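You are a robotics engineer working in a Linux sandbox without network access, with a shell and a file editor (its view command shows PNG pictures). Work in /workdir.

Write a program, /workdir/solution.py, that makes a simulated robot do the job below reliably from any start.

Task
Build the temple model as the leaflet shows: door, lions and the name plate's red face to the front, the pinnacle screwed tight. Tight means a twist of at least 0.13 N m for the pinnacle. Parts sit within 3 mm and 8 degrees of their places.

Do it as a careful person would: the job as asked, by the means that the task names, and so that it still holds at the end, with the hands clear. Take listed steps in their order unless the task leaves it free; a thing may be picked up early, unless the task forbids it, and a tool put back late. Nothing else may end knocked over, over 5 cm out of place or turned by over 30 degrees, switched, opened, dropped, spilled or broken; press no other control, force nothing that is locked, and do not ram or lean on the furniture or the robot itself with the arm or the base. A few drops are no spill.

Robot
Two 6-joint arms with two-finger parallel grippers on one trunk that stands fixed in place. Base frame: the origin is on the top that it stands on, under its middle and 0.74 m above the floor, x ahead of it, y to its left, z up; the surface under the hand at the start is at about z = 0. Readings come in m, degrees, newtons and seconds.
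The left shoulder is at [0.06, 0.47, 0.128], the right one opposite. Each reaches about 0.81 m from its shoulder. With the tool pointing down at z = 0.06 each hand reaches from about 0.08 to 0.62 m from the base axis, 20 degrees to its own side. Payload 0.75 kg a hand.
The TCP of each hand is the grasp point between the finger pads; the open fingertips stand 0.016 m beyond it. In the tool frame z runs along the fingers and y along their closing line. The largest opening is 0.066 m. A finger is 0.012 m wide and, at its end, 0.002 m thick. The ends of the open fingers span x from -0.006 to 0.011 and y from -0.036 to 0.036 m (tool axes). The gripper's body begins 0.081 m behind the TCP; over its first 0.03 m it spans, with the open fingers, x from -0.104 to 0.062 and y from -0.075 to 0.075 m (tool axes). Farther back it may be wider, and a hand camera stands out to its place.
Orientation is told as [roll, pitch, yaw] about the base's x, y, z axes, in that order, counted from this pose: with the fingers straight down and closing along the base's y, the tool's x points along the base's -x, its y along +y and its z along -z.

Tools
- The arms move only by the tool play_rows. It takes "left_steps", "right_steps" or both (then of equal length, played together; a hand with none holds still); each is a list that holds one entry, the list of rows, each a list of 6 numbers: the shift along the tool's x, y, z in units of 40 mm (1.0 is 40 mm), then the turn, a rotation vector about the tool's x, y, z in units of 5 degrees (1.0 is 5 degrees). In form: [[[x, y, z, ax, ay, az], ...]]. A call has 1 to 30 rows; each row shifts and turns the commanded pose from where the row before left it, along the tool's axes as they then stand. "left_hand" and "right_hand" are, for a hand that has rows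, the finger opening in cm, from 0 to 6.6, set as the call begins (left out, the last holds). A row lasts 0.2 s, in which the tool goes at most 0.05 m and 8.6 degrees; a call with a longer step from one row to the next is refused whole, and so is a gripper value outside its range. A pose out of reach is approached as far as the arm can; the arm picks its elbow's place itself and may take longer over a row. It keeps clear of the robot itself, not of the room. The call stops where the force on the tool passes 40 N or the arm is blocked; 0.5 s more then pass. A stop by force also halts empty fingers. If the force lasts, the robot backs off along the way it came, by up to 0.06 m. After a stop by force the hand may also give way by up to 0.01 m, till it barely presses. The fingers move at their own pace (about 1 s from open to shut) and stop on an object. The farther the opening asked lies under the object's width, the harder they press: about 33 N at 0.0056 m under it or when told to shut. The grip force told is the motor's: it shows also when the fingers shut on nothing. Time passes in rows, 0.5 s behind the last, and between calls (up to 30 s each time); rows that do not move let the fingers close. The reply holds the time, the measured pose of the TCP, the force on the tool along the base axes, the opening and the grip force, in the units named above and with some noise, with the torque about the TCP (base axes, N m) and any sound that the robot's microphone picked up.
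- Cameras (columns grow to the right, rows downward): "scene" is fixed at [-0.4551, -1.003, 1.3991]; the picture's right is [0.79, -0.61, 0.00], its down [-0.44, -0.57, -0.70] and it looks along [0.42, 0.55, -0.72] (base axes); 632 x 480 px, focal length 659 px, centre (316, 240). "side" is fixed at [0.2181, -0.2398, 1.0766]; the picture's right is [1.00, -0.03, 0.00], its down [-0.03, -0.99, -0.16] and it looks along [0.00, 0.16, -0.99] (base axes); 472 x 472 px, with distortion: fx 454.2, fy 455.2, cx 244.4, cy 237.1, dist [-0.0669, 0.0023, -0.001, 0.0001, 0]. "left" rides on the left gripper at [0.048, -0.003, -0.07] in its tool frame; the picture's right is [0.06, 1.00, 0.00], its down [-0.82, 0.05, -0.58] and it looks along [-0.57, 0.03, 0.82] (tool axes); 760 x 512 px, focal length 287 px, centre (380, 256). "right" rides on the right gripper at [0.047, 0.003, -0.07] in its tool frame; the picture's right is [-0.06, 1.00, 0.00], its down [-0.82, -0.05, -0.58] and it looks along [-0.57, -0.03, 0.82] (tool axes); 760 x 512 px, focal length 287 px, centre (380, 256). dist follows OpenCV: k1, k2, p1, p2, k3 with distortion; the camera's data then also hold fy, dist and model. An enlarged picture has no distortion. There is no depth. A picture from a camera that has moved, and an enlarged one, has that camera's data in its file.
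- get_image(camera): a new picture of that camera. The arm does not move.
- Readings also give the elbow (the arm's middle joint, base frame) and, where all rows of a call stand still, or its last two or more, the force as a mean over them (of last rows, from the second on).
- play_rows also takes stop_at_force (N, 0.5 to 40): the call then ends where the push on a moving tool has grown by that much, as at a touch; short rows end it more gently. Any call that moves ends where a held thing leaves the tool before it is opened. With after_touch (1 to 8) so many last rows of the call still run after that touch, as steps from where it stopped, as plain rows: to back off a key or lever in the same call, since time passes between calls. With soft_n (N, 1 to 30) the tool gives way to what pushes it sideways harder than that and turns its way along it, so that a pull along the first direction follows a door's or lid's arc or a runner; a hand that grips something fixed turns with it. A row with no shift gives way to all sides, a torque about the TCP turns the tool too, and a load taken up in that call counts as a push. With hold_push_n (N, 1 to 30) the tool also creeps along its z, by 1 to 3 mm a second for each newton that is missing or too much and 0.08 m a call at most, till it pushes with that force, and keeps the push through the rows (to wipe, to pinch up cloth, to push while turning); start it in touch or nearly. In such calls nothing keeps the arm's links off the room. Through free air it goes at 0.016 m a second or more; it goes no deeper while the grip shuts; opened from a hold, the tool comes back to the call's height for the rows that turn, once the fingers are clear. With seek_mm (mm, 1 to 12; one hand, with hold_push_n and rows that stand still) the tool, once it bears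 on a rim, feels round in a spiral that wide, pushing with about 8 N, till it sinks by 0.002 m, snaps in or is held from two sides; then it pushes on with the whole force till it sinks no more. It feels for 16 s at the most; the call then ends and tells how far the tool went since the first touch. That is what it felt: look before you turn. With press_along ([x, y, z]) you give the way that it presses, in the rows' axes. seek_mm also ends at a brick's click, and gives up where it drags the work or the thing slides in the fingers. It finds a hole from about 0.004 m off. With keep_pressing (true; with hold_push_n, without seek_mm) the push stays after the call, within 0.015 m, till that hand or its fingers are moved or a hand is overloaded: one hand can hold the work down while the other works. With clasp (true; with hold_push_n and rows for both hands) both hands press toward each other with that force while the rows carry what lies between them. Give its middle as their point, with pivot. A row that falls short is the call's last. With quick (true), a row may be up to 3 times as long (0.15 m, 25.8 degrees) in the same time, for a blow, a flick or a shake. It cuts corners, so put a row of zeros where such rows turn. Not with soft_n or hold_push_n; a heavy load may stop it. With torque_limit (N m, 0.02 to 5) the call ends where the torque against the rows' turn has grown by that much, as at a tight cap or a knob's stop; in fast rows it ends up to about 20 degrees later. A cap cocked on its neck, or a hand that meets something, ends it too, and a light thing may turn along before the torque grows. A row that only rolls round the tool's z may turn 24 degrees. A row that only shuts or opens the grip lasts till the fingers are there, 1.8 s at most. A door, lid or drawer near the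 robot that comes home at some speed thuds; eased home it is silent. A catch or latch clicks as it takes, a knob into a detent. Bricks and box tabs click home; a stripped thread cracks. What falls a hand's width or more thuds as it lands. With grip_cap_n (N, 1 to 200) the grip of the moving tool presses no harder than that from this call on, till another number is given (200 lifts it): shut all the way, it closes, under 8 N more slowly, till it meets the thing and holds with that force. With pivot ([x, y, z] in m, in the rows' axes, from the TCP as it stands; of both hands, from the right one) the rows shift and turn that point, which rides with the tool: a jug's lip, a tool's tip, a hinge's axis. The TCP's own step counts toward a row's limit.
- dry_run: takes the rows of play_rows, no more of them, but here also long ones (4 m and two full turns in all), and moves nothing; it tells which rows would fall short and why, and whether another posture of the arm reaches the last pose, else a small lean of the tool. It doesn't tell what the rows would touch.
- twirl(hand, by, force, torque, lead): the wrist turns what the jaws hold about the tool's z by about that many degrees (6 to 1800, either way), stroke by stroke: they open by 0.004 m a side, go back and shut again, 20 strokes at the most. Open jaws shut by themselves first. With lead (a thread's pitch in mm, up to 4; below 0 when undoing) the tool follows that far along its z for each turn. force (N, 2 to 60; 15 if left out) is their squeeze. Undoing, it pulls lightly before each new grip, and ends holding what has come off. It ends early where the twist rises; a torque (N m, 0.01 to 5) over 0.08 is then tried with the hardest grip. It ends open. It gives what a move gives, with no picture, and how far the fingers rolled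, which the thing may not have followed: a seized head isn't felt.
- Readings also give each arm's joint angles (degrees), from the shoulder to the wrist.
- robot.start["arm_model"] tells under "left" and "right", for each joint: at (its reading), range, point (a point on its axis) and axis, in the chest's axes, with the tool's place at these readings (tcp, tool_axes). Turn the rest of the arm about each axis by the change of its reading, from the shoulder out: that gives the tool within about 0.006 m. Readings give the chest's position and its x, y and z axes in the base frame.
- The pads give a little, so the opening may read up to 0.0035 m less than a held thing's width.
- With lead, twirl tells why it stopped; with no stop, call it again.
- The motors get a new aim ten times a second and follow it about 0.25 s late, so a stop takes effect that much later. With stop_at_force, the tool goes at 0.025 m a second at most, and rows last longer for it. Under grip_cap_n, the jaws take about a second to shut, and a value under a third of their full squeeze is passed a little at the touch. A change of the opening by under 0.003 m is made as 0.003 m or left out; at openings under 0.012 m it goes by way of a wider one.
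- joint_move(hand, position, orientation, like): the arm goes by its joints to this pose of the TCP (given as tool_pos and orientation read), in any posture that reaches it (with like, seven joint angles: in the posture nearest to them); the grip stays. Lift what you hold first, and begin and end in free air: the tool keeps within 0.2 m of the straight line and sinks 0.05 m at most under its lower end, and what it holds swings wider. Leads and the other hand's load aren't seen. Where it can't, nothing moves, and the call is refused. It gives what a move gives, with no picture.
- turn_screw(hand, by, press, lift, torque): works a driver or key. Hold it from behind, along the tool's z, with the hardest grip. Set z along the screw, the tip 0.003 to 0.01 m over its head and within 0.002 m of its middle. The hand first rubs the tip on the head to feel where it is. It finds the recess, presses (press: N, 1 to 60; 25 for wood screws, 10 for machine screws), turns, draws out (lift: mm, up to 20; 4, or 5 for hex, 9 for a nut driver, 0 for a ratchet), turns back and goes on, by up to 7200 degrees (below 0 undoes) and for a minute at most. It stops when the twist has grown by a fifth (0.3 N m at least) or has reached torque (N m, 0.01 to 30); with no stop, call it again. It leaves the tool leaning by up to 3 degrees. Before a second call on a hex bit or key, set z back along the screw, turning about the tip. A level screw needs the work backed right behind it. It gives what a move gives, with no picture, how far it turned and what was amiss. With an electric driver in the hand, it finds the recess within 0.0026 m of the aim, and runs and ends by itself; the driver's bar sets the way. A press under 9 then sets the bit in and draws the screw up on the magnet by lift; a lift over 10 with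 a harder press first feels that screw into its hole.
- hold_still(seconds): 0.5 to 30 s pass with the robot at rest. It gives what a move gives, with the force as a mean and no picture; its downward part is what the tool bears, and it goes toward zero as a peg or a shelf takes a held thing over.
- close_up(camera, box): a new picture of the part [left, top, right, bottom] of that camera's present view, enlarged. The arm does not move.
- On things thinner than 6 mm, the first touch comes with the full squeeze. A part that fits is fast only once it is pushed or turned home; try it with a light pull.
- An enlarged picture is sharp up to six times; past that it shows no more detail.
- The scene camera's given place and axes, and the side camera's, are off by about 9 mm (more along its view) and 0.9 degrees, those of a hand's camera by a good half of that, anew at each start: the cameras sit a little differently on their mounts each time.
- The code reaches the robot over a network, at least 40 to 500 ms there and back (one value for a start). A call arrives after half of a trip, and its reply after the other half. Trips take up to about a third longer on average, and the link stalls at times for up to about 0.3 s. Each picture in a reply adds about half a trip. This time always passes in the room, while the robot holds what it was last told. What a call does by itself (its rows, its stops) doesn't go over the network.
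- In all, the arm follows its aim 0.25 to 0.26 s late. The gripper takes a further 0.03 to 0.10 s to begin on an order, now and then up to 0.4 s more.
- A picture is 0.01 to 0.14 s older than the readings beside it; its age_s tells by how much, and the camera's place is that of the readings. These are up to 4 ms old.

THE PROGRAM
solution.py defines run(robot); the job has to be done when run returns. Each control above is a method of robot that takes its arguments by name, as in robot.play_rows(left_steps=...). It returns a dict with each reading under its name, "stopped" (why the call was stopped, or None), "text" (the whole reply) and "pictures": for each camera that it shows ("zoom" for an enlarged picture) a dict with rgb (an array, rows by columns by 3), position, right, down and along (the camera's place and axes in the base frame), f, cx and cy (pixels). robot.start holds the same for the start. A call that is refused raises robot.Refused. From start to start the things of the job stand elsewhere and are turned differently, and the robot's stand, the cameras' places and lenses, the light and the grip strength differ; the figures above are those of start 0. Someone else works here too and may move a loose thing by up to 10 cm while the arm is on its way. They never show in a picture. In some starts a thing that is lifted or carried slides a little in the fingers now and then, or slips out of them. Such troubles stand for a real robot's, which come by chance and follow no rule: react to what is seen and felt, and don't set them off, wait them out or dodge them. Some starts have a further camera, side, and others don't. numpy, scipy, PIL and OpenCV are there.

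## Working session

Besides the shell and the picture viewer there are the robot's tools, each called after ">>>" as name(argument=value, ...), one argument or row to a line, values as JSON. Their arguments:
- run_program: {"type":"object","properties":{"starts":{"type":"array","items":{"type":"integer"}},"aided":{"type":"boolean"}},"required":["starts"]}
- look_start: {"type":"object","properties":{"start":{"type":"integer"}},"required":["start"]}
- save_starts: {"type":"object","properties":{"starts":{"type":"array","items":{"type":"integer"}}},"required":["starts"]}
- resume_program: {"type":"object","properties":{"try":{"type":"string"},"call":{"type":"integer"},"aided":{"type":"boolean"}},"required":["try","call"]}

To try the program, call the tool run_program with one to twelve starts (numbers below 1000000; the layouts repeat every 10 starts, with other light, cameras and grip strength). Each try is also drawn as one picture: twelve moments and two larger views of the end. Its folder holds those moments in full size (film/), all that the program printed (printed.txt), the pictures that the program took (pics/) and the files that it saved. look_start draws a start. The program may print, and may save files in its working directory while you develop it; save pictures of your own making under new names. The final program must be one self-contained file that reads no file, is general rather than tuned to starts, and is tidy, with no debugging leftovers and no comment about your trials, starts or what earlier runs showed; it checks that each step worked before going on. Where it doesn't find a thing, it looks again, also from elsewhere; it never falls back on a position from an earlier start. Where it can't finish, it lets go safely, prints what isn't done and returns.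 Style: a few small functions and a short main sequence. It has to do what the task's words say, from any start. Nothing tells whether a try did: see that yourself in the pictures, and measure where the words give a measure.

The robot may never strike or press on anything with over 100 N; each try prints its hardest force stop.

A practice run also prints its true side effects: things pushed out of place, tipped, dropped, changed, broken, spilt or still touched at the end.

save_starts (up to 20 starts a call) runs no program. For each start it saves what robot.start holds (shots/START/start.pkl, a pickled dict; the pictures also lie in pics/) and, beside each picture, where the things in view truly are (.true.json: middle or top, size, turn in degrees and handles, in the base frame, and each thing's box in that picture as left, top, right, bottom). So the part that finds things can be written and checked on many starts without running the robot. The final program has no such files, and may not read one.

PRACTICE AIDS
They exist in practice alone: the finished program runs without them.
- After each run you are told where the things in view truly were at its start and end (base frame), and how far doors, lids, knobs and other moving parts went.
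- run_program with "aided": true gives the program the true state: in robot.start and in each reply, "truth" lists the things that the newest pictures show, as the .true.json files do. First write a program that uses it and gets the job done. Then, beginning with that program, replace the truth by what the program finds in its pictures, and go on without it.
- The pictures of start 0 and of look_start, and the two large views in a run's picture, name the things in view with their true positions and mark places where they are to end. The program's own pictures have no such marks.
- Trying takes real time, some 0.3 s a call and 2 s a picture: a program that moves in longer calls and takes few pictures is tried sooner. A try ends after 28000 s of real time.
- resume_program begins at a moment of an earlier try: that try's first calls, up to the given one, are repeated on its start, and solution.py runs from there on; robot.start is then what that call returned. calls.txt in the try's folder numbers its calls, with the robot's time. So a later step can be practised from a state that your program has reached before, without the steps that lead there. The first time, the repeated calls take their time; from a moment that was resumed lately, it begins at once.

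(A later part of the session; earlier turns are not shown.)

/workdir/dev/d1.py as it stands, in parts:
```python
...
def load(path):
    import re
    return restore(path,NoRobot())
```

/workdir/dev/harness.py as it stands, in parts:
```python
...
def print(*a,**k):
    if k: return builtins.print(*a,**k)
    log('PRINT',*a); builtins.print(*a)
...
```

```bash
cd /workdir/dev; sed -n '/for count in 1024/,$p' src/h_stray.py; sed -n 1,50p src/i_work.py; cat src/e_arm.py
```

```text
        for count in 1024 >> 3 * level + np.arange(3):
            seeds = poses[score.argsort()[::-1][:count]]
            trials = np.repeat(seeds, 8192 // count // (level + 1), axis=0)
            step = slack * RANDOM.uniform(0.2, 1.2, (len(trials), 1))
            trials = trials @ np.array(flips)[RANDOM.integers(8, size=len(trials)) * (RANDOM.random(len(trials)) < 0.25)]
            trials = np.concatenate([seeds[:, None], stirred(trials, shape, step, 1.3 * step / shape.reach).reshape(len(seeds), -1, 4, 4)], 1)
            scores = (rate(trials.reshape(-1, 4, 4)) - 0.3 * sunk(kind, trials.reshape(-1, 4, 4), known)).reshape(len(seeds), -1)
            poses, score = trials[np.arange(len(seeds)), scores.argmax(1)], scores.max(1)
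    return score.max(), poses[score.argmax()]


# ---------------------------------------------------------------- moving about and looking

PARKED = {'left': pose((300, 540, 260), DOWN), 'right': pose((300, -540, 260), DOWN)}


def go(scene, arm, goal, alone=True):
    """Takes the arm to a posture; the other arm, if it is empty, first gets out of the way."""
    if alone and not scene.other(arm).load:
        park(scene, scene.other(arm))
    for _ in range(3):
        if not arm.synced:
            arm.sync()
        path = plan_route(scene, arm, goal)
        if path is None:
            raise Trouble('no free way for the %s arm' % arm.hand)
        if arm.follow(path):
            return
    raise Trouble('the %s arm is held up on its way' % arm.hand)


def park(scene, arm):
    if norm(gap(PARKED[arm.hand], arm.tool())[:3]) > 80:
        go(scene, arm, arm.solve(PARKED[arm.hand]), alone=False)


def visible_share(scene, arm, q, body):
    eye, tool = arm.camera(q)[:3, 3], arm.tool(q)
    points = apply(body.T, visible_edges(body.shape, apply(inv(body.T), eye), body.shape.reach / 6)[0])
    return 1 - hidden(eye, points, scene.around(body) + [Body(shape, tool @ T) for shape, T in arm.riders()]).mean()


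def by_nearness(scene, point):
    return sorted(scene.arms, key=lambda arm: norm(point - arm.chain.shoulder) + norm(point - arm.tool()[:3, 3]))


def face(scene, arm, body, distance, liking=None, lowest=35):
    """Takes the arm where its camera sees the body well; liking gives each posture and eye a further cost."""
    q, eyes = viewpoints(arm, body.middle, distance, lowest, 2000)
    cost = arm.chain.strain(q) / 2 + norm((q - arm.q) * (1.5, 1.5, 1.5, 1, 1, 0.7), axis=1) + (liking(q, eyes) if liking else 0)
    cloud = scene.obstacles(arms=[other for other in scene.arms if other.load and other is not arm])
    for share, k in itertools.product((0.65, 0.35), cost.argsort()[:150]):
        if clearance(arm, q[k], arm.width, cloud) > 35 and visible_share(scene, arm, q[k], body) > share:
            go(scene, arm, q[k])
            return True
    return False


def measure(scene, view, body, radius, turn):


# ---------------------------------------------------------------- one arm

SAG = np.array([0, -2.4, -1.4, -2.4, -1.3, 0]) * DEG
FRICTION = np.array([0.11, 0.08, 0.3, 0.14, 0.15, 0.16]) * DEG
LOAD_FRICTION = np.array([0, 1.42, 0, 0, 0, 0]) * DEG
SCATTER = 0.12 * DEG
SUBSETS = np.array(list(itertools.product((0, 1), repeat=6))[1:], float)
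OPEN = 66


class Trouble(Exception):
    """A step did not work."""


class Arm:
    """Angles q are those that the motors read; poses are true ones, by way of the calibration.

    The calibration holds 6 joint offsets, 6 joints' flex, the camera's twist on its mount and the stand's twist."""

    SPREAD = np.r_[np.array([1, 1, 1, 3, 3, 3, 0.01, 1.2, 1.2, 1, 1, 0.01]) * DEG, 5, 5, 6, np.full(3, 0.5 * DEG),
                   1.5, 1.5, 1.5, np.full(3, 0.25 * DEG)]

    def __init__(self, robot, hand):
        self.robot, self.hand, self.chain = robot, hand, Chain(robot.start, hand)
        self.mount = inv(read_pose(robot.start, hand)) @ camera_pose(robot.start['pictures'][hand])
        self.lens = {key: robot.start['pictures'][hand][key] for key in ('f', 'cx', 'cy')}
        self.errors, self.lead, self.load = np.zeros(24), np.zeros((2, 6)), None
        self.table = np.zeros(2)
        self.read(robot.start)
        self.aim, self.synced = self.q, False

    def read(self, reply):
        rough = np.array(reply[self.hand + '_joint angles'])[MOVING] * DEG * self.chain.sign
        self.q = self.chain.refine(rough, read_pose(reply, self.hand))
        self.width = reply[self.hand + '_width'] * 1000
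        self.reply = reply

    # -------- calibrated kinematics

    @property
    def stand(self):
        return nudged(pose(self.chain.shoulder), self.errors[18:]) @ pose(-self.chain.shoulder)

    def true_angles(self, q):
        return q + self.errors[:6] + self.errors[6:12] * self.chain.levers(q)

    def tool(self, q=None):
        return self.stand @ self.chain.forward(self.true_angles(self.q if q is None else q))

    @property
    def eye(self):
        """The camera's pose in the tool's frame."""
        return nudged(self.mount, self.errors[12:18])

    def camera(self, q):
        return self.tool(q) @ self.eye

    def solve(self, T):
        q = self.chain.inverse(inv(self.stand) @ T)
        return 2 * q - self.true_angles(q)

    def sensitivity(self, q, point):
        """The twist, about a point, that each calibration value gives to the camera."""
        points, axes, T = self.chain.frames(self.true_angles(q))
        joints = np.c_[np.cross(axes, point - points), axes].T
        mount = carried(T[:3, :3], point - apply(T, self.eye[:3, 3]))
        return np.c_[joints, joints * self.chain.levers(q), mount, carried(np.eye(3), point - self.chain.shoulder)]

    @property
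    def twist(self):
        """The torque (N m) against the wrist's clockwise turn."""
        return -np.dot(self.reply[self.hand + '_torque'], self.chain.forward(self.q)[:3, 2])

    @property
    def emptied(self):
        return self.load and self.width < min(3, 0.3 * self.load.width)

    def riders(self):
        held = [(self.load.shape, self.load.T)] if self.load else []
        return [(fingers(round(self.width)), np.eye(4))] + held

    # -------- pictures

    def picture(self, box):
        data = self.robot.close_up(camera=self.hand, box=box)['pictures']['zoom']
        return View(data, self, self.chain.refine(self.q, camera_pose(data) @ inv(self.mount)))

    def snap(self, points, margin):
        """A picture, enlarged on these points of the room."""
        local = apply(inv(self.camera(self.q)), points)
        centre, depth = np.array([self.lens['cx'], self.lens['cy']]), np.maximum(local[:, 2:], 20)
        pixels, pad = local[:, :2] / depth * self.lens['f'] + centre, margin / depth * self.lens['f']
        low, high = np.clip((pixels - pad).min(0), 0, 2 * centre), np.clip((pixels + pad).max(0), 0, 2 * centre)
        half = centre * max(1 / 6, *((high - low) / 2 / centre))
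        middle = np.clip((low + high) / 2, half, 2 * centre - half)
        return self.picture([int(round(v)) for v in (*(middle - half), *(middle + half))])

    # -------- motion

    def command(self, q, way):
        """The motors' aim that brings the joints to q when they move this way (-1 to 1)."""
        levers = self.chain.levers(q)
        down, up = self.lead + np.outer((-1, 1), FRICTION + LOAD_FRICTION * np.abs(levers))
        return q + SAG * levers + (up + down) / 2 + way * (up - down) / 2

    def sync(self):
        """Sets the commanded pose anew, in free air."""
        self.aim = self.command(self.q, 0)
        T = self.chain.forward(self.aim)
        angles = Rotation.from_matrix(T[:3, :3] @ DOWN).as_euler('xyz', degrees=True)
        like = np.insert(self.aim * self.chain.sign / DEG, 2, 0)
        self.read(self.robot.joint_move(hand=self.hand, position=(T[:3, 3] / 1000).tolist(),
                                        orientation=angles.tolist(), like=like.tolist()))
        self.synced = True

    def play(self, aims, **options):
        """Sends the motors through these aims, a row each; False if the robot stopped on the way."""
        rows = []
        for aim in aims:
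            step = inv(self.chain.forward(self.aim)) @ self.chain.forward(aim)
            parts = int(max(norm(step[:3, 3]) / 46, norm(rotvec(step[:3, :3])) / DEG / 8.2)) + 1
            poses = [self.chain.forward(q) for q in np.linspace(self.aim, aim, parts + 1)]
            steps = [inv(a) @ b for a, b in zip(poses, poses[1:])]
            rows += [np.r_[s[:3, 3] / 40, rotvec(s[:3, :3]) / DEG / 5].round(6).tolist() for s in steps]
            self.aim = aim
        for first in range(0, len(rows), 30):
            self.read(self.robot.play_rows(**{self.hand + '_steps': [rows[first:first + 30]]}, **options))
            stopped = self.reply['stopped']
            self.synced &= not stopped and 'out of reach' not in self.reply['text']
            if stopped:
                self.read(self.robot.hold_still(seconds=1))
                self.aim = self.q
            if self.emptied:
                raise Trouble('the %s slipped out of the fingers' % self.load.kind.name)
            if stopped:
                return False
        return True

    def follow(self, path, speed=32.0, free=True, **options):
        """Goes through joint angles at up to so many mm a row. A free arm comes to rest at the end and learns its friction."""
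        path = np.vstack([self.q] + [np.linspace(a, b, 7)[1:] for a, b in zip([self.q, *path], path)])
        poses = [self.chain.forward(q) for q in path]
        steps = np.array([gap(a, b) for a, b in zip(poses, poses[1:])])
        length = np.r_[0, np.cumsum(np.maximum(norm(steps[:, :3], axis=1) / speed, norm(steps[:, 3:], axis=1) / DEG / 7) + 1e-6)]
        count = int(length[-1] + min(1.5, 2 * length[-1])) + 1
        pace = np.minimum(1, (np.minimum(np.arange(count), np.arange(count)[::-1]) + 0.7) / 2.2)
        marks = np.r_[0, np.cumsum(pace)] / pace.sum() * length[-1]
        goals = np.array([np.interp(marks, length, column) for column in path.T]).T
        ways = np.clip(np.diff(goals, axis=0) / (0.04 * DEG), -1, 1)
        aims = [self.command(q, way) for q, way in zip(goals[1:], ways)]
        if not self.play(aims + aims[-1:] + [self.command(path[-1], 0)] * free, **options):
            return False
        if free:
            self.learn(path[-1], ways[-1])
        return True

    def learn(self, goal, way):
        self.lead += 0.3 * np.clip(goal - self.q, -0.5 * DEG, 0.5 * DEG) * np.array([way <= -1, way >= 1])

    def line(self, T, start=None):
        """Joint angles along the straight way to a pose."""
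        start = self.tool() if start is None else start
        twist = gap(T, start)
        shares = np.linspace(0, 1, int(norm(twist[:3]) / 12 + norm(twist[3:]) / DEG / 6) + 2)[1:]
        return self.solve(np.array([nudged(start, twist * share) for share in shares]))

    def settle(self, T, point, weight):
        """Nudges as few joints as will do till a point of the tool is where the pose has it, the weighted error under 1."""
        lead, errors = self.lead.copy(), [0] * 3
        for _ in range(10):
            error = weight @ gap(T @ pose(point), self.tool() @ pose(point))
            errors.append(norm(error))
            if errors[-1] < 1:
                return True
            if min(errors[-4:]) > 3:
                break
            J = weight @ self.chain.jacobian(self.true_angles(self.q), point) * SUBSETS[:, None]
            steps = np.linalg.solve(J.transpose(0, 2, 1) @ J + np.eye(6) / (3 * DEG) ** 2, J.transpose(0, 2, 1) @ error[:, None])
            left = ((error - (J @ steps)[..., 0]) ** 2).sum(1) + (J ** 2).sum((1, 2)) * SCATTER ** 2 * 0.6
            step = steps[left.argmin(), :, 0]
            goal, way = self.q + step, np.sign(step.round(6))
            pulse = self.command(goal, np.where(way == 0, (0, -0.4, 0, 0, 0, 0), way))
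            if not self.play([pulse, pulse, self.command(goal, 0)]):
                break
            self.learn(goal, way)
        self.lead = lead
        return False

    def relax(self):
        """Takes the push off what the hand bears on."""
        self.play([self.command(self.q, 0.5 * np.sign(self.aim - self.command(self.q, 0)))])

    def grip(self, width, force=200):
        self.play([self.aim], grip_cap_n=force, **{self.hand + '_hand': round(min(width, OPEN) / 10, 2)})
```

```bash
cd /workdir/dev; cat src/b_models.py; cat t3.py; cat d1.py; cat ed.py; cat harness.py main_dev.py
```

```text
# ---------------------------------------------------------------- the kit (x points to the temple's back)

GOLD, RED, PALE, DARK, WOOD, COPPER = range(6)
SKIN = 0.06
PLATE_TOP, TERRACE_TOP, TOWER_X, POCKET_DEPTH, SLOT_DEPTH, THREAD = 17.2, 53.0, 36.7, 6.0, 8.2, 4.4


class Kind:
    """A sort of part.

    It looks the same in so many turns (0: round). Each grip is a place for the pads, the angles of their closing line,
    and the part's width there; spare grips only serve to get it out of a corner. A part goes in by so much from the
    first touch; the next one comes to rest on its top."""

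    def __init__(self, name, solids, turns=1, grips=(), goes_in=0.0, top=None, spare=()):
        self.name, self.shape, self.turns = name, Shape(solids), turns
        self.grips, self.spare, self.goes_in, self.top = grips, [*grips, *spare], goes_in, top

    def period(self, T):
        """After how many degrees about the upright the part looks the same again, posed like this."""
        return 360 // (self.turns or 360) if abs(T[2, 2]) > 0.99 else 360

    def like_rest(self, T):
        """Of the poses in which the part looks as it does in this one, that which is most like one of its rests."""
        twins = [T @ flat(0, 0, 0, turn * DEG) for turn in range(0, 360, 360 // (self.turns or 72))]
        return max(twins, key=lambda twin: (np.array(self.rests)[:, 2, :3] @ twin[2, :3]).max())

    def hull(self):
        return Solid(self.shape.points)

    def rests(self):
        """The ways in which it can rest on the table, upright first."""
        faces, hull, rests = self.shape.faces, self.hull, [np.eye(4)]
        middle = np.average(faces[:, :3], 0, faces[:, 6])
        heights = -hull.planes[:, :3] @ middle - hull.planes[:, 3]
        for normal, height in sorted(zip(hull.planes[:, :3], heights), key=lambda face: face[1]):
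            alike = [flat(0, 0, 0, 2 * np.pi * k / (self.turns or 36))[:3, :3] @ normal for k in range(self.turns or 36)]
            fresh = all((alike @ -T[2, :3]).max() < np.cos(12 * DEG) for T in rests)
            if fresh and height < 1.4 * middle[2] and hull.depth((middle + normal * height)[None])[0] > -0.03:
                normal = normal if self.turns else np.array([norm(normal[:2]), 0, normal[2]])
                R = Rotation.align_vectors([-UP], [normal])[0].as_matrix()
                rests.append(pose(UP * height - R @ middle, R))
        return rests


def mark(x, y, z, colour=None):
    """The mouth of a hole, or a painted patch, on a level face."""
    return box(x, y, (z - 1, z + SKIN), colour)


def make_base():
    solids = [box(233, 216, (0, PLATE_TOP), DARK), box((25.7, 47.7), 22, (TERRACE_TOP, 64.2), WOOD, 0.8)]
    for half, low, high in ((67.45, PLATE_TOP, 29.1), (54.8, 29.1, 41)):
        solids += [box((TOWER_X - half, -5.7), y, (low, high), RED) for y in ((-half, -13.75), (13.75, half))]
        solids.append(box((-5.7, TOWER_X + half), 2 * half, (low, high), RED))
    solids.append(box((-5.7, 79.1), 84.7, (41, TERRACE_TOP), RED))
    solids += [mark((-76.2, -52.8), (y - 11.7, y + 11.7), PLATE_TOP) for y in (-83, -39, 39, 83)]
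    solids += [mark((-102.65, -98.35), 81.6, PLATE_TOP), mark((-54.7, -30.75), 27.5, PLATE_TOP)]
    return Kind('base', solids)


def make_stair():
    side = [(-23.5, 0), (23.5, 0), (23.5, 49.3), (14.3, 49.3), (-23.5, 17.2)]
    solids = [Solid([(x, s * y, z) for x, z in side for y in (9.7, 13)], PALE, 0.5) for s in (-1, 1)]
    tops = np.r_[0, 11.3 + 6.2 * np.arange(6)]
    solids += [box((-23.5 + 7.85 * k, 23.5), 19.4, tops[k:k + 2], PALE) for k in range(6)]
    grips = [((10, 0, 39), (0, 180), 26), ((13, 0, 15), (0, 180), 26), ((0, 0, 10), (90, 270), 47)]
    spare = [((x, 0, z), (0, 180), 26) for x, z in ((-13, 10), (0, 10), (0, 24))]
    return Kind('stair', solids, 1, grips, 41 - PLATE_TOP + POCKET_DEPTH, spare=spare)


def make_lion():
    solids = [box(22, 22, (0, 16.7), GOLD, 0.7), ball((3.9, 0, 22.7), (6.8, 7.8, 5.4), GOLD),
              ball((-1.3, 0, 31), (6.3, 6.8, 10), GOLD), ball((-0.7, 0, 41.8), (6.3, 8.7, 8.6), COPPER),
              ball((-6.1, 0, 42.9), (3.8, 5.5, 4.7), GOLD), ball((9, 0, 32.4), (1.8, 2, 7.5), COPPER)]
    solids += [lathe([(2.1, 16.7), (2.1, 30.5)], GOLD, 8, (-6.1, y)) for y in (-4.6, 4.6)]
    spare = [((0, 0, 5), SQUARE, 22), ((-1.5, 0, 42), ROUND, 16.5)]
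    return Kind('lion', solids, 1, [((0, 0, 13.5), SQUARE, 22)], POCKET_DEPTH, spare=spare)


def make_stupa():
    solids = [box(22, 22, (0, 16), PALE, 0.7), lathe([(8.4, 16), (10.5, 22.4), (9.5, 25.6), (7.9, 28.9)], PALE, 24),
              lathe([(3, 28.9), (5.1, 34.8), (2.8, 37.7)], GOLD, 16), lathe([(3.8, 38.8), (2.4, 43), (0.5, 49.5)], GOLD, 16)]
    spare = [((0, 0, 5), SQUARE, 22), ((0, 0, 23), ROUND, 21), ((0, 0, 35), ROUND, 10.2)]
    return Kind('stupa', solids, 4, [((0, 0, 13.5), SQUARE, 22)], POCKET_DEPTH, spare=spare)


def make_plate():
    solids = [box(2.8, 80, (0, 30), GOLD, 0.3), box((-1.4 - SKIN, 0), 75.2, (12, 27.8), RED)]
    return Kind('name plate', solids, 1, [((0, y, 21), (90, 270), 2.8) for y in (0, -20, 20, -30, 30)], SLOT_DEPTH)


def make_storey(name, width, height, tenon, tenon_top, extra=(), turns=4):
    solids = [box(width, width, (0, height), RED, 0.5), box(tenon, tenon, (height, tenon_top), WOOD, 0.8), *extra]
    spare = [((0, 0, height / 2), SQUARE, width), ((0, 0, tenon_top - 7), SQUARE, tenon)]
    return Kind(name, solids, turns, [((0, 0, height + 8), SQUARE, tenon)], 11.3, height, spare)


def make_roof(name, width, collar, hole, height, goes_in):
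    slope = [(sx * a / 2, sy * a / 2, z) for a, z in ((width, 3.2), (collar, height - 9.6)) for sx in (-1, 1) for sy in (-1, 1)]
    solids = [box(width, width, (0, 3.2), RED), Solid(slope, GOLD), box(collar, collar, (height - 9.6, height), DARK),
              mark(hole, hole, height, DARK)]
    return Kind(name, solids, 4, [((0, 0, height - 2.5), SQUARE, collar)], goes_in, height)


SQUARE, ROUND = (0, 90, 180, 270), range(0, 360, 30)
BASE, STAIR, LION, STUPA, PLATE = make_base(), make_stair(), make_lion(), make_stupa(), make_plate()
GROUND = make_storey('ground storey', 54.2, 41.7, 17.9, 81.9, [box((-27.1 - SKIN, 0), 17, (0.5, 22), GOLD)], 1)
MIDDLE = make_storey('middle storey', 42.2, 21.8, 13.8, 59)
TOP = make_storey('top storey', 32.1, 21.8, 10.8, 45.2, [lathe([(2.95, 45.2), (2.95, 62.7), (1.8, 63.9)], PALE, 24)])
LARGE_ROOF = make_roof('large roof', 125.1, 46.1, 18.3, 28.8, 40.2)
MIDDLE_ROOF = make_roof('middle roof', 99.1, 35.7, 14.3, 25.6, 37.2)
SMALL_ROOF = make_roof('small roof', 76.1, 24, 11.5, 24.9, 23.4)
RING = Kind('lotus ring', [lathe([(12.55, 0), (12.55, 6.8), (3.8, 8)], COPPER), lathe([(3.65, 7), (3.65, 8 + SKIN)], None, 24)],
            0, [((0, 0, 6.5), ROUND, 25)], 17.2, 8 + THREAD)
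PINNACLE = Kind('pinnacle', [lathe([(11.5, 0), (11.5, 12.3), (3.7, 18)], GOLD), lathe([(3.7, 18), (8.4, 22.2), (3.9, 27.2)], GOLD),
                             lathe([(3.9, 27.2), (5.4, 31), (0.9, 40)], GOLD)],
                0, [((0, 0, 7), ROUND, 23)], 9.5 - THREAD, 40, [((0, 0, 22), ROUND, 16.8)])
BLOCK = Kind('slotted block', [box(x, 60, (0, 14), WOOD, 0.8) for x in ((-18, -2), (2, 18))], 2)
LEAFLET = Kind('leaflet', [Solid([(x, y, z) for x, z in ((-96.5, 0), (96.5, 0), (52, 265)) for y in (-210, 210)], PALE)])
TOWER = [GROUND, LARGE_ROOF, MIDDLE, MIDDLE_ROOF, TOP, SMALL_ROOF, RING, PINNACLE]
SUNK = PLATE_TOP - POCKET_DEPTH
FRONT_ROW = [(STAIR, flat(-30.2, 0, SUNK)), (LION, flat(-64.5, 39, SUNK)), (LION, flat(-64.5, -39, SUNK)),
             (STUPA, flat(-64.5, 83, SUNK)), (STUPA, flat(-64.5, -83, SUNK)), (PLATE, flat(-100.5, 0, PLATE_TOP - SLOT_DEPTH))]
STEPS = FRONT_ROW + [(kind, flat(TOWER_X, 0, TERRACE_TOP + sum(below.top for below in TOWER[:k]))) for k, kind in enumerate(TOWER)]

# Where the front differs from the other sides: points on it, their colour, and the turns that leave the shape alike.
FRONTS = {GROUND: ([(-27.5, y, z) for y in (-4, 4) for z in (4, 7, 10, 29, 32)], GOLD, [flat(0, 0, 0, a * DEG) for a in SQUARE]),
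          PLATE: ([(-1.8, y, z) for y in (-28, -10, 10, 28) for z in (14.5, 25)], RED,
                  [pose(UP * (15 - 15 * z), np.diag([x, x * z, z])) for z in (1, -1) for x in (1, -1)])}


# ---------------------------------------------------------------- the gripper (in the tool's frame)

PADS = np.array([3.0, 0, 11])
GRIPPER_BODY = Shape([box((-25, 25), 150, (-112, -80)), box((-60, 45), 90, (-235, -95)), box((-104, -55), 46, (-140, -93)),
                      box((25, 70), 36, (-105, -62))])


def finger_solids(width, sections):
    """Both fingers, from sections of (z, x from, x to, inner y, outer y)."""
    return [Solid([(x, side * (width / 2 + y), z) for z, x0, x1, y0, y1 in pair for x in (x0, x1) for y in (y0, y1)])
            for side in (-1, 1) for pair in zip(sections, sections[1:])]


@functools.lru_cache(None)
def fingers(width):
    return Shape(finger_solids(width, [(16, -3, 9.5, 0, 2), (-14, -13.5, 14, 3, 20), (-41, -28, 28, 4, 28), (-80, -28, 25, 4, 36)]))


def fingertips(width):
    shape = Shape(finger_solids(width, [(16, -1.4, 8.6, 0, 1.6), (-14, -12.6, 13.1, 3.25, 19.5)]))
    shape.edges = shape.edges[shape.edges[:, 2] > -6]
    return shape
exec(open('/workdir/dev/d1.py').read())
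def tell(S,b,seat):
    t=time.time()
    try:
        m=next_move(S,b,seat); r=(m.arm.hand,'pads',apply(m.grasp,PADS).round(),'w',m.width,'lean',lean(b.T@m.grasp),(m.arm.solve(b.T@m.grasp)/DEG).round(),desc(b.kind,m.goal),m.direct)
    except Trouble as e: r=e
    print(b.kind.name,desc(b.kind,b.T),r,round(time.time()-t,1))
if __name__=='__main__':
  S=load('/workdir/runs/030_start82/ck_446.pkl'); b=next(b for b in S.things if b.kind is RING); b.T=flat(92,-258); tell(S,b,STEPS[-2][1])
  for x,y in ((60,-280),(60,-310),(120,-330),(180,-400),(190,-470),(170,-470),(30,-200),(30,-100),(60,-600)): b.T=flat(x,y); tell(S,b,STEPS[-2][1])
  S=load('/workdir/runs/030_start87/ck_238.pkl'); b=next(b for b in S.things if b.kind is GROUND); tell(S,b,None); tell(S,b,STEPS[6][1])
import sys,os
os.makedirs('/tmp/w',exist_ok=True); os.chdir('/tmp/w'); sys.path.insert(0,'/workdir/dev')
exec(open('/workdir/dev/lib.py').read()); exec(open('/workdir/dev/harness.py').read())
print=builtins.print
class NoRobot: pass
def load(path):
    import re
    return restore(path,NoRobot())
def sub(p,*pairs):
    p='/workdir/dev/'+p; s=open(p).read()
    for a,b in pairs:
        assert a in s,(p,a)
        s=s.replace(a,b)
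    open(p,'w').write(s)
# dev harness: logging, overlays, checkpoints.  exec'd after lib
import builtins
LOGF=open('log.txt','w'); N=[0]; T0=time.time(); NOW=[0]; PIC=[0]; U6=np.array([1,1,1,DEG,DEG,DEG])
def log(*a):
    print(f'[{N[0]} t={NOW[0]:.0f} r={time.time()-T0:.0f}]',*a,file=LOGF,flush=True)
class Counted:
    def __init__(s,r): s._r=r; s.start=r.start; s.Refused=r.Refused; s.truth={}
    def __getattr__(s,n):
        if n.startswith('_'): raise AttributeError(n)
        def call(**k):
            N[0]+=1
            try: r=getattr(s._r,n)(**k)
            except s.Refused as e: log('REFUSED',n,e); raise
            NOW[0]=r.get('t',NOW[0])
            if r.get('stopped'): log('STOPPED',n,r['stopped'])
            if 'truth' in r: s.truth=r['truth']
            t=r.get('text','')
            for line in t.split('\n'):
                if any(w in line.lower() for w in('sound','heard','thud','click','crack')): log('TEXT',line)
            if n=='twirl' or k.get('seek_mm'): log('TEXT',t)
            return r
        return call
def wrap(owner,name,after):
    f=getattr(owner,name) if isinstance(owner,type) else owner[name]
    def g(*a,**k):
        n=N[0]; r=f(*a,**k); after(r,N[0]-n,*a,**k); return r
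    setattr(owner,name,g) if isinstance(owner,type) else owner.__setitem__(name,g)
SAVE=[True]; KINDS=[BASE,STAIR,LION,STUPA,PLATE,*TOWER,BLOCK,LEAFLET]
def kname(body): return next((k.name for k in KINDS if k.shape is body.shape),'tips').replace(' ','_')
LAST={}
_refit=refit
def refit(views,body,screens,cov,*a):
    T=body.T; m=_refit(views,body,screens,cov,*a); view=views[0]
    if sys._getframe(1).f_code.co_name=='inspect': LAST.update(m=m,T=body.T)
    elif SAVE[0]:
        PIC[0]+=1; name=kname(body); who=sys._getframe(1).f_code.co_name
        log(f'  fit {PIC[0]} {who} {name} {view.arm.hand} m={m:.2f}'+(f" s={LAST.pop('s'):.2f}" if 's' in LAST else ''),gap(body.T,T)/U6)
        cv2.imwrite(f'fit_{PIC[0]:03d}_{name}.jpg',draw(view,[body],screens,5)[...,::-1],[1,88])
    return m
wrap(globals(),'search',lambda r,n,*a,**k:LAST.update(s=r[0]))
wrap(globals(),'measure',lambda r,n,s,v,b,*a:log('  measure',kname(b),None if r is None else gap(r.T,b.T)/U6))
wrap(globals(),'find',lambda r,n,s,v,k,*a:log(' find',k.name,round(r[0],2),None if r[1] is None else (r[1][:3,3].round(),round(yaw_of(r[1])/DEG),round(np.arccos(min(1,r[1][2,2]))/DEG))))
wrap(globals(),'front_evidence',lambda r,n,s,b,t:log(' front',b.kind.name,r))
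wrap(globals(),'calibrate',lambda r,n,s,a:log('CAL',a.hand,a.errors[:6]/DEG,a.errors[12:18]/U6,s.base.T[:3,3],yaw_of(s.base.T)/DEG))
def lean(T): return round(np.arccos(np.clip(-T[2,2],-1,1))/DEG)
wrap(globals(),'next_move',lambda r,n,s,b,*a:log('PLAN',b.kind.name,b.T[:3,3].round(),r.arm.hand,'lean',lean(b.T@r.grasp),r.goal is not None and (lean(r.goal@r.grasp),r.goal[:3,3].round()),'rock',round(rotvec(r.rock[:3,:3])[1]/DEG),apply(r.grasp,PADS).round(),r.direct))
wrap(globals(),'plan_hand_over',lambda r,n,s,g,seat:log('PLAN OVER',r[0][:3,3].round(),'giver',lean(r[0]@inv(g.load.T)),g.solve(r[0]@inv(g.load.T))/DEG,'taker',lean(r[0]@r[1].grasp),r[1].arm.solve(r[0]@r[1].grasp)/DEG,lean(seat@r[1].grasp),apply(r[1].grasp,PADS).round()))
wrap(globals(),'review',lambda r,n,s:log('REVIEWED',n))
wrap(globals(),'insert',lambda r,n,s,a,an,o:log(' down',gap(held_pose(a),an.T@o)/U6,a.reply[a.hand+'_wrist_force']))
wrap(globals(),'check_seat',lambda r,n,s,a,b,g:log('SEAT',b.kind.name,r,tru(*[k for k in NAMES if NAMES[k] is b.kind],robot=a.robot)))
wrap(globals(),'is_at',lambda r,n,b,g,ray:log('  is_at',r,b.middle-apply(g,b.shape.middle),b.T[:3,2]@g[:3,:2]/DEG,apply(inv(g)@b.T,(0,0,30)) if b.kind is PLATE else ''))
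wrap(Scene,'move',lambda r,n,s,b,T,c:sys._getframe(2).f_code.co_name=='sight' and log('  MOVED',b.kind.name,T[:3,3],yaw_of(T)/DEG))
wrap(Arm,'settle',lambda r,n,a,T,p,tol:(n or not r) and log('  settle',r,n,gap(T@pose(p),a.tool()@pose(p))/U6))
wrap(Arm,'grip',lambda r,n,a,w,*x,**k:log('  grip',round(w,1),'->',a.width,a.reply[a.hand+'_grasp_force']))
wrap(globals(),'rub',lambda r,n,a,*p:log(' rub',gap(held_pose(a),p[-1])/U6,a.width))
wrap(globals(),'enter',lambda r,n,a,*x,**k:log(' enter',r,'F',a.reply[a.hand+'_wrist_force']))
wrap(globals(),'go',lambda r,n,s,a,q,*x,**k:log('  go',a.hand,n,a.tool()[:3,3].round()))
wrap(globals(),'wind',lambda r,n,s,t:log(' wind',r,s.lean,np.array(t[-n:]),gap(s.arm.tool()@pose(PINCH),pose(s.point))[:3],tru('pinnacle','small roof',robot=s.arm.robot)))
def tru(*names,robot): return [(t['name'][:5],t['centre'],t['yaw'],t['tilt']) for t in robot.truth if t['name'] in names]
def print(*a,**k):
    if k: return builtins.print(*a,**k)
    log('PRINT',*a); builtins.print(*a)
class Pk(pickle.Pickler):
    def persistent_id(s,o):
        if isinstance(o,Counted): return ('robot',0)
        if isinstance(o,View) and not hasattr(o,'saving'):
            if not hasattr(o,'file'):
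                o.file=os.path.abspath(f'view_{id(o)}.png'); cv2.imwrite(o.file,o.rgb)
            return ('view',(o.file,o.f,o.centre,o.size,o.q,o.arm.hand,o.riders))
        for i,k in enumerate(KINDS):
            if o is k: return ('kind',i)
            if o is k.shape: return ('shape',i)
    def reducer_override(s,o):
        if isinstance(o,type) and globals().get(o.__name__) is o and o.__module__ in(__name__,'builtins','lib'): return (eval,('__import__("builtins").DEVNS["%s"]'%o.__name__,))
        return NotImplemented
import builtins; builtins.DEVNS=globals()
def checkpoint(obj,tag=''):
    with open(f'ck_{N[0]}.pkl','wb') as f: Pk(f).dump(obj)
    log('CHECKPOINT',N[0],tag)
def restore(path,robot):
    class Up(pickle.Unpickler):
        def persistent_load(s,p):
            if p[0]=='view':
                if p[1][0] not in vs:
                    v=vs[p[1][0]]=View.__new__(View); v.file,v.f,v.centre,v.size,v.q,v.arm,v.riders=p[1]; v.rgb=cv2.imread(v.file)
                return vs[p[1][0]]
            return robot if p[0]=='robot' else (KINDS+[LEAFLET])[p[1]] if p[0]=="kind" else (KINDS+[LEAFLET])[p[1]].shape
    vs={}; N[0]=int(path.split('_')[-1][:-4]); S=Up(open(path,'rb')).load()
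    for b in S.things:
        if not b.__dict__.pop('placed',True) or not hasattr(b,'seat'): b.seat=None
    for v in vs.values(): v.arm=S.arms[v.arm=='right']; v.refresh()
    return S
NAMES={'temple base':BASE,'stair':STAIR,'guardian lion':LION,'little stupa':STUPA,'name plate':PLATE,'slotted block':BLOCK,'leaflet':LEAFLET,**{k.name:k for k in TOWER}}
def truthT(t):
    k=NAMES[t['name']]
    return flat(t['centre'][0]*1000,t['centre'][1]*1000,5*(k is PLATE),(t['yaw']+90)*DEG)
def _lost(r,n,scene,kind,near):
    log('LOOKED_FOR',kind.name,near.round(),'found',r.T[:3,3].round(),round(yaw_of(r.T)/DEG),round(np.arccos(min(1,r.T[2,2]))/DEG),'truth',tru(*[k for k in NAMES if NAMES[k] is kind],robot=scene.arms[0].robot))
wrap(globals(),'look_for',_lost)
def desc(kind,T): return apply(T,kind.shape.middle).round(1),round(yaw_of(T)/DEG),round(np.arccos(np.clip(T[2,2],-1,1))/DEG)
def _hunted(r,n,views,kind,poses,known):
    who=sys._getframe(2).f_code.co_name; LAST['hunt']=views,r[1],known
    log('  hunt',who,kind.name,len(views),f'{r[0]:.2f}',*desc(kind,r[1]))
wrap(globals(),'hunt',_hunted)
def _insp(r,n,scene,kind,T,*a):
    views,H,known=LAST['hunt']; H=LAST.pop('T',H); PIC[0]+=1
    log(' INSPECT',PIC[0],kind.name,bool(r),f"m={LAST.pop('m',0):.2f}",*desc(kind,H),'truth',tru(*[k for k in NAMES if NAMES[k] is kind],robot=scene.arms[0].robot))
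    for i,v in enumerate(views): cv2.imwrite(f'fit_{PIC[0]:03d}_insp{i}.jpg',draw(v,[Body(kind.shape,H)],[b for b in known if b is not r],5)[...,::-1],[1,88])
wrap(globals(),'inspect',_insp)
_lal=look_at_load
def look_at_load(arm,cov):
    T=held_pose(arm); _lal(arm,cov); d=gap(held_pose(arm),T)/U6
    log('  LOAD' if np.abs(d).max()<2 else '  SLID',arm.load.kind.name,d)
PLAYS=[]; _play=Arm.play
def _p(a,aims,**k):
    q0,aim0=a.q,a.aim; r=_play(a,aims,**k); f=sys._getframe(1)
    rec=dict(n=N[0],hand=a.hand,who=f.f_code.co_name,free=f.f_locals.get('free'),q0=q0,aim0=aim0,aims=np.array(aims),q=a.q,ok=r,load=a.load and a.load.kind.name,lev=a.chain.levers(a.q))
    with open('plays.pkl','ab') as o: pickle.dump(rec,o)
    extra=[l for l in a.reply['text'].split('\n') if not l.startswith(('t:','left_','right_','chest','truth'))]
    if extra and extra!=LAST.get('extra') and 'all' not in extra[0][:40]: log('EXTRA',str(extra)[:300])
    LAST['extra']=extra
    return r
Arm.play=_p
_lal2=look_at_load
def look_at_load(arm,cov):
    T=arm.load.T; _snap=arm.snap; got=[]
    arm.snap=lambda *a:got.append(_snap(*a)) or got[0]
    try: _lal2(arm,cov)
    finally: del arm.snap
    v=got[0]; cv2.imwrite(f'load_{N[0]}.jpg',v.rgb,[1,97])
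    with open('loads.pkl','ab') as o: pickle.dump(dict(n=N[0],kind=arm.load.kind.name,f=v.f,centre=v.centre,cam=v.T,tool=arm.tool(v.q),width=arm.width,before=T,after=arm.load.T,cov=cov,table=arm.table,truth=[t for t in arm.robot.truth if NAMES.get(t['name']) is arm.load.kind]),o)
_advance=advance
def advance(scene):
    n=len(steps_left(scene)); name=steps_left(scene)[0][0].name
    _advance(scene)
    if len(steps_left(scene))<n: checkpoint(scene,f'step {len(STEPS)-n} {name}')
_recover=recover
def recover(scene):
    _recover(scene); checkpoint(scene,'recovered')
def dev_run(robot,path=None,before=None):
    robot=Counted(robot)
    try:
        if path: scene=restore(path,robot)
        else:
            scene=Scene([Arm(robot,h) for h in('left','right')])
            survey(scene); checkpoint(scene,'survey')
        if before: before(scene)
        assemble(scene); screw_tight(scene); log('DONE')
    except Exception:
        import traceback; log(traceback.format_exc()); checkpoint(scene,'failed')
    clear_hands(scene)
import sys
sys.path.insert(0,'/workdir/dev')
exec(open('/workdir/dev/lib.py').read()); exec(open('/workdir/dev/harness.py').read())
run=dev_run
```

```bash
cd /workdir/dev; export OMP_NUM_THREADS=1 OPENBLAS_NUM_THREADS=1; ls ../runs/030_start87 | head -30; ls ../runs/030_start87/film; timeout 500 python t3.py 2>&1 | tail -20
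```

```text
calls.txt
ck_119.pkl
ck_145.pkl
ck_166.pkl
ck_185.pkl
ck_238.pkl
ck_249.pkl
ck_259.pkl
ck_269.pkl
ck_280.pkl
ck_291.pkl
ck_301.pkl
ck_311.pkl
ck_321.pkl
ck_75.pkl
ck_97.pkl
film
film.png
fit_001_base.jpg
fit_002_base.jpg
fit_003_base.jpg
fit_004_base.jpg
fit_005_base.jpg
fit_006_base.jpg
fit_007_base.jpg
fit_008_base.jpg
fit_009_base.jpg
fit_010_base.jpg
fit_011_base.jpg
fit_012_base.jpg
00_0s.png
01_22s.png
02_56s.png
03_82s.png
04_105s.png
05_139s.png
06_226s.png
07_285s.png
08_355s.png
09_445s.png
10_583s.png
11_707s.png
lotus ring (array([  92., -258.,    4.]), 0, 0) ('right', 'pads', array([0., 0., 6.]), 'w', 25, 'lean', 0, array([ 82.,  -9., 146.,  -2.,  43.,  82.]), (array([ 362.3, -150.5,  221.6]), 0, 0), True) 0.5
lotus ring (array([  60., -280.,    4.]), 0, 0) ('right', 'pads', array([0., 0., 6.]), 'w', 25, 'lean', 0, array([ 90., -14., 151.,  -2.,  43.,  91.]), (array([ 362.3, -150.5,  221.6]), 0, 0), True) 0.1
lotus ring (array([  60., -310.,    4.]), 0, 0) ('right', 'pads', array([0., 0., 7.]), 'w', 25, 'lean', 10, array([ 91., -12., 149.,  -2.,  52.,   1.]), (array([ 362.3, -150.5,  221.6]), 30, 0), True) 0.1
lotus ring (array([ 120., -330.,    4.]), 0, 0) ('right', 'pads', array([0., 0., 7.]), 'w', 25, 'lean', 10, array([ 66., -13., 150.,  -1.,  52.,   6.]), (array([ 362.3, -150.5,  221.6]), 60, 0), True) 0.1
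lotus ring (array([ 180., -400.,    4.]), 0, 0) ('right', 'pads', array([0., 0., 8.]), 'w', 25, 'lean', 17, array([ 31., -10., 149.,  -2.,  58.,   1.]), (array([ 362.3, -150.5,  221.6]), 150, 0), True) 0.3
lotus ring (array([ 190., -470.,    4.]), 0, 0) ('right', 'pads', array([0., 0., 9.]), 'w', 25, 'lean', 35, array([  1.,   4., 141.,  -2.,  70.,   1.]), (array([ 362.3, -150.5,  221.6]), 150, 0), True) 0.2
lotus ring (array([ 170., -470.,    4.]), 0, 0) the lotus ring can't be taken where it is 1.1
lotus ring (array([  30., -200.,    4.]), 0, 0) ('right', 'pads', array([0., 0., 6.]), 'w', 25, 'lean', 0, array([ 97.,   0., 135.,  -2.,  44.,  97.]), (array([ 362.3, -150.5,  221.6]), 0, 0), True) 0.1
lotus ring (array([  30., -100.,    4.]), 0, 0) ('right', 'pads', array([0., 0., 8.]), 'w', 25, 'lean', 17, array([ 90.,   8., 126.,  13.,  31., 139.]), (array([ 362.3, -150.5,  221.6]), -120, 0), True) 1.0
lotus ring (array([  60., -600.,    4.]), 0, 0) ('right', 'pads', array([0., 0., 9.]), 'w', 25, 'lean', 35, array([-89.,   4., 141.,  -1.,  70.,   0.]), (array([ 362.3, -150.5,  221.6]), -120, 0), True) 0.2
ground storey (array([653.7, 169. ,  41. ]), 165, 0) ('left', 'pads', array([ 0.,  0., 52.]), 'w', 17.9, 'lean', 35, array([-30.,  45.,  60.,  14.,  43., 158.]), (array([412.9, 118. ,  47.3]), 30, 18), False) 0.8
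ground storey (array([653.7, 169. ,  41. ]), 165, 0) ('left', 'pads', array([ 0.,  0., 52.]), 'w', 17.9, 'lean', 25, array([-29.,  53.,  40.,   8.,  63., 164.]), (array([155.,  35.,  41.]), 0, 0), False) 0.3
```

```bash
cd /workdir; ls shots | head -30; python - <<'E'
import json,glob
for s in range(10):
    fs=glob.glob(f'/workdir/shots/{s}/pics/*scene*.true.json')+glob.glob(f'/workdir/shots/{s}/*scene*.true.json')
    d=json.load(open(fs[0]))
    d=d if isinstance(d,list) else d.get('things',d)
    print(s,[(t['name'],[round(x*1000) for x in t['centre']],t.get('yaw')) for t in d if t['name'] in('leaflet','temple base')], max(round(t['centre'][0]*1000) for t in d if t['name']!='leaflet'))
E
```

```text
0
1
10
11
12
13
14
15
16
17
18
19
2
3
4
5
6
7
8
9
0 [('temple base', [278, -50, 33], -90.0)] 524
1 [('temple base', [328, -150, 33], -90.0), ('leaflet', [619, -230, 133], -90.0)] 553
2 [('temple base', [328, -150, 33], -90.0)] 614
3 [('temple base', [328, -150, 33], -90.0)] 596
4 [('temple base', [328, -150, 33], -90.0)] 660
5 [('temple base', [328, -50, 33], -90.0)] 483
6 [('temple base', [328, -150, 33], -90.0), ('leaflet', [645, -228, 133], -91.0)] 526
7 [('temple base', [328, -50, 33], -90.0)] 650
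8 [('temple base', [328, -150, 33], -90.0)] 660
9 [('temple base', [328, -50, 33], -90.0), ('leaflet', [634, -126, 133], -93.0)] 505
```

```bash
cd /workdir/dev; python - <<'E'
from PIL import Image
ims=[Image.open(f'/workdir/runs/030_start87/film/{n}') for n in('00_0s.png','11_707s.png')]
print([i.size for i in ims])
m=Image.new('RGB',(sum(i.width for i in ims),ims[0].height)); x=0
for i in ims: m.paste(i,(x,0)); x+=i.width
m.save('m.png')
E
grep -n "find leaflet" ../runs/030_start*/log.txt | cut -c1-160; grep -n "CAL left" ../runs/030_start*/log.txt | sed 's/.*runs.//; s/\[.*\] \[/ [/' | cut -c1-100
```

```text
[(640, 400), (640, 400)]
../runs/030_start80/log.txt:44:[75 t=120 r=174]  find leaflet 1.19 (array([ 592., -180.,    0.]), 3, 0)
../runs/030_start81/log.txt:53:[76 t=152 r=167]  find leaflet 1.28 (array([ 617., -232.,    0.]), 0, 0)
../runs/030_start82/log.txt:46:[77 t=148 r=170]  find leaflet 1.31 (array([ 650., -237.,    0.]), -2, 0)
../runs/030_start83/log.txt:51:[77 t=128 r=153]  find leaflet 1.15 (array([ 637., -285.,    0.]), -2, 0)
../runs/030_start84/log.txt:46:[76 t=123 r=145]  find leaflet 1.33 (array([ 612., -240.,    0.]), 7, 0)
../runs/030_start85/log.txt:52:[80 t=136 r=205]  find leaflet 1.26 (array([ 625., -165.,    0.]), -5, 0)
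../runs/030_start86/log.txt:51:[79 t=158 r=182]  find leaflet 1.37 (array([ 647., -230.,    0.]), -2, 0)
../runs/030_start87/log.txt:46:[75 t=154 r=177]  find leaflet 1.27 (array([ 615., -135.,    0.]), 2, 0)
../runs/030_start88/log.txt:54:[77 t=130 r=156]  find leaflet 1.29 (array([ 657., -172.,    0.]), 2, 0)
../runs/030_start89/log.txt:52:[77 t=144 r=156]  find leaflet 1.25 (array([ 633., -120.,    0.]), -3, 0)
../runs/030_start93/log.txt:50:[77 t=144 r=175]  find leaflet 1.34 (array([ 640., -285.,    0.]), -2, 0)
../runs/030_start96/log.txt:50:[77 t=124 r=151]  find leaflet 1.32 (array([ 647., -235.,    0.]), -2, 0)
030_start80/log.txt:41: [280.33 -48.46  -0.  ] -0.060868955637139344
030_start81/log.txt:28: [ 323.49 -150.11   -0.  ] -0.2614426743427295
030_start82/log.txt:41: [ 326.43 -149.86    0.  ] -0.00526863423793772
030_start83/log.txt:29: [ 328.87 -146.22   -0.  ] 0.46201359748405624
030_start84/log.txt:41: [ 330.41 -148.8     0.  ] 0.3220489583162702
030_start85/log.txt:45: [323.   -47.56   0.  ] 0.6726955517811153
030_start86/log.txt:30: [ 337.35 -145.2     0.  ] 0.34986102732081903
030_start87/log.txt:29: [328.02 -52.46   0.  ] -0.40361636011199536
030_start88/log.txt:29: [ 334.28 -149.91   -0.  ] -0.4491794500667753
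030_start89/log.txt:41: [326.15 -48.02  -0.  ] 0.34671641504001977
030_start93/log.txt:41: [ 324.17 -149.87    0.  ] 0.05990653997594694
030_start96/log.txt:41: [ 326.7  -152.16    0.  ] -0.661569879186648
```

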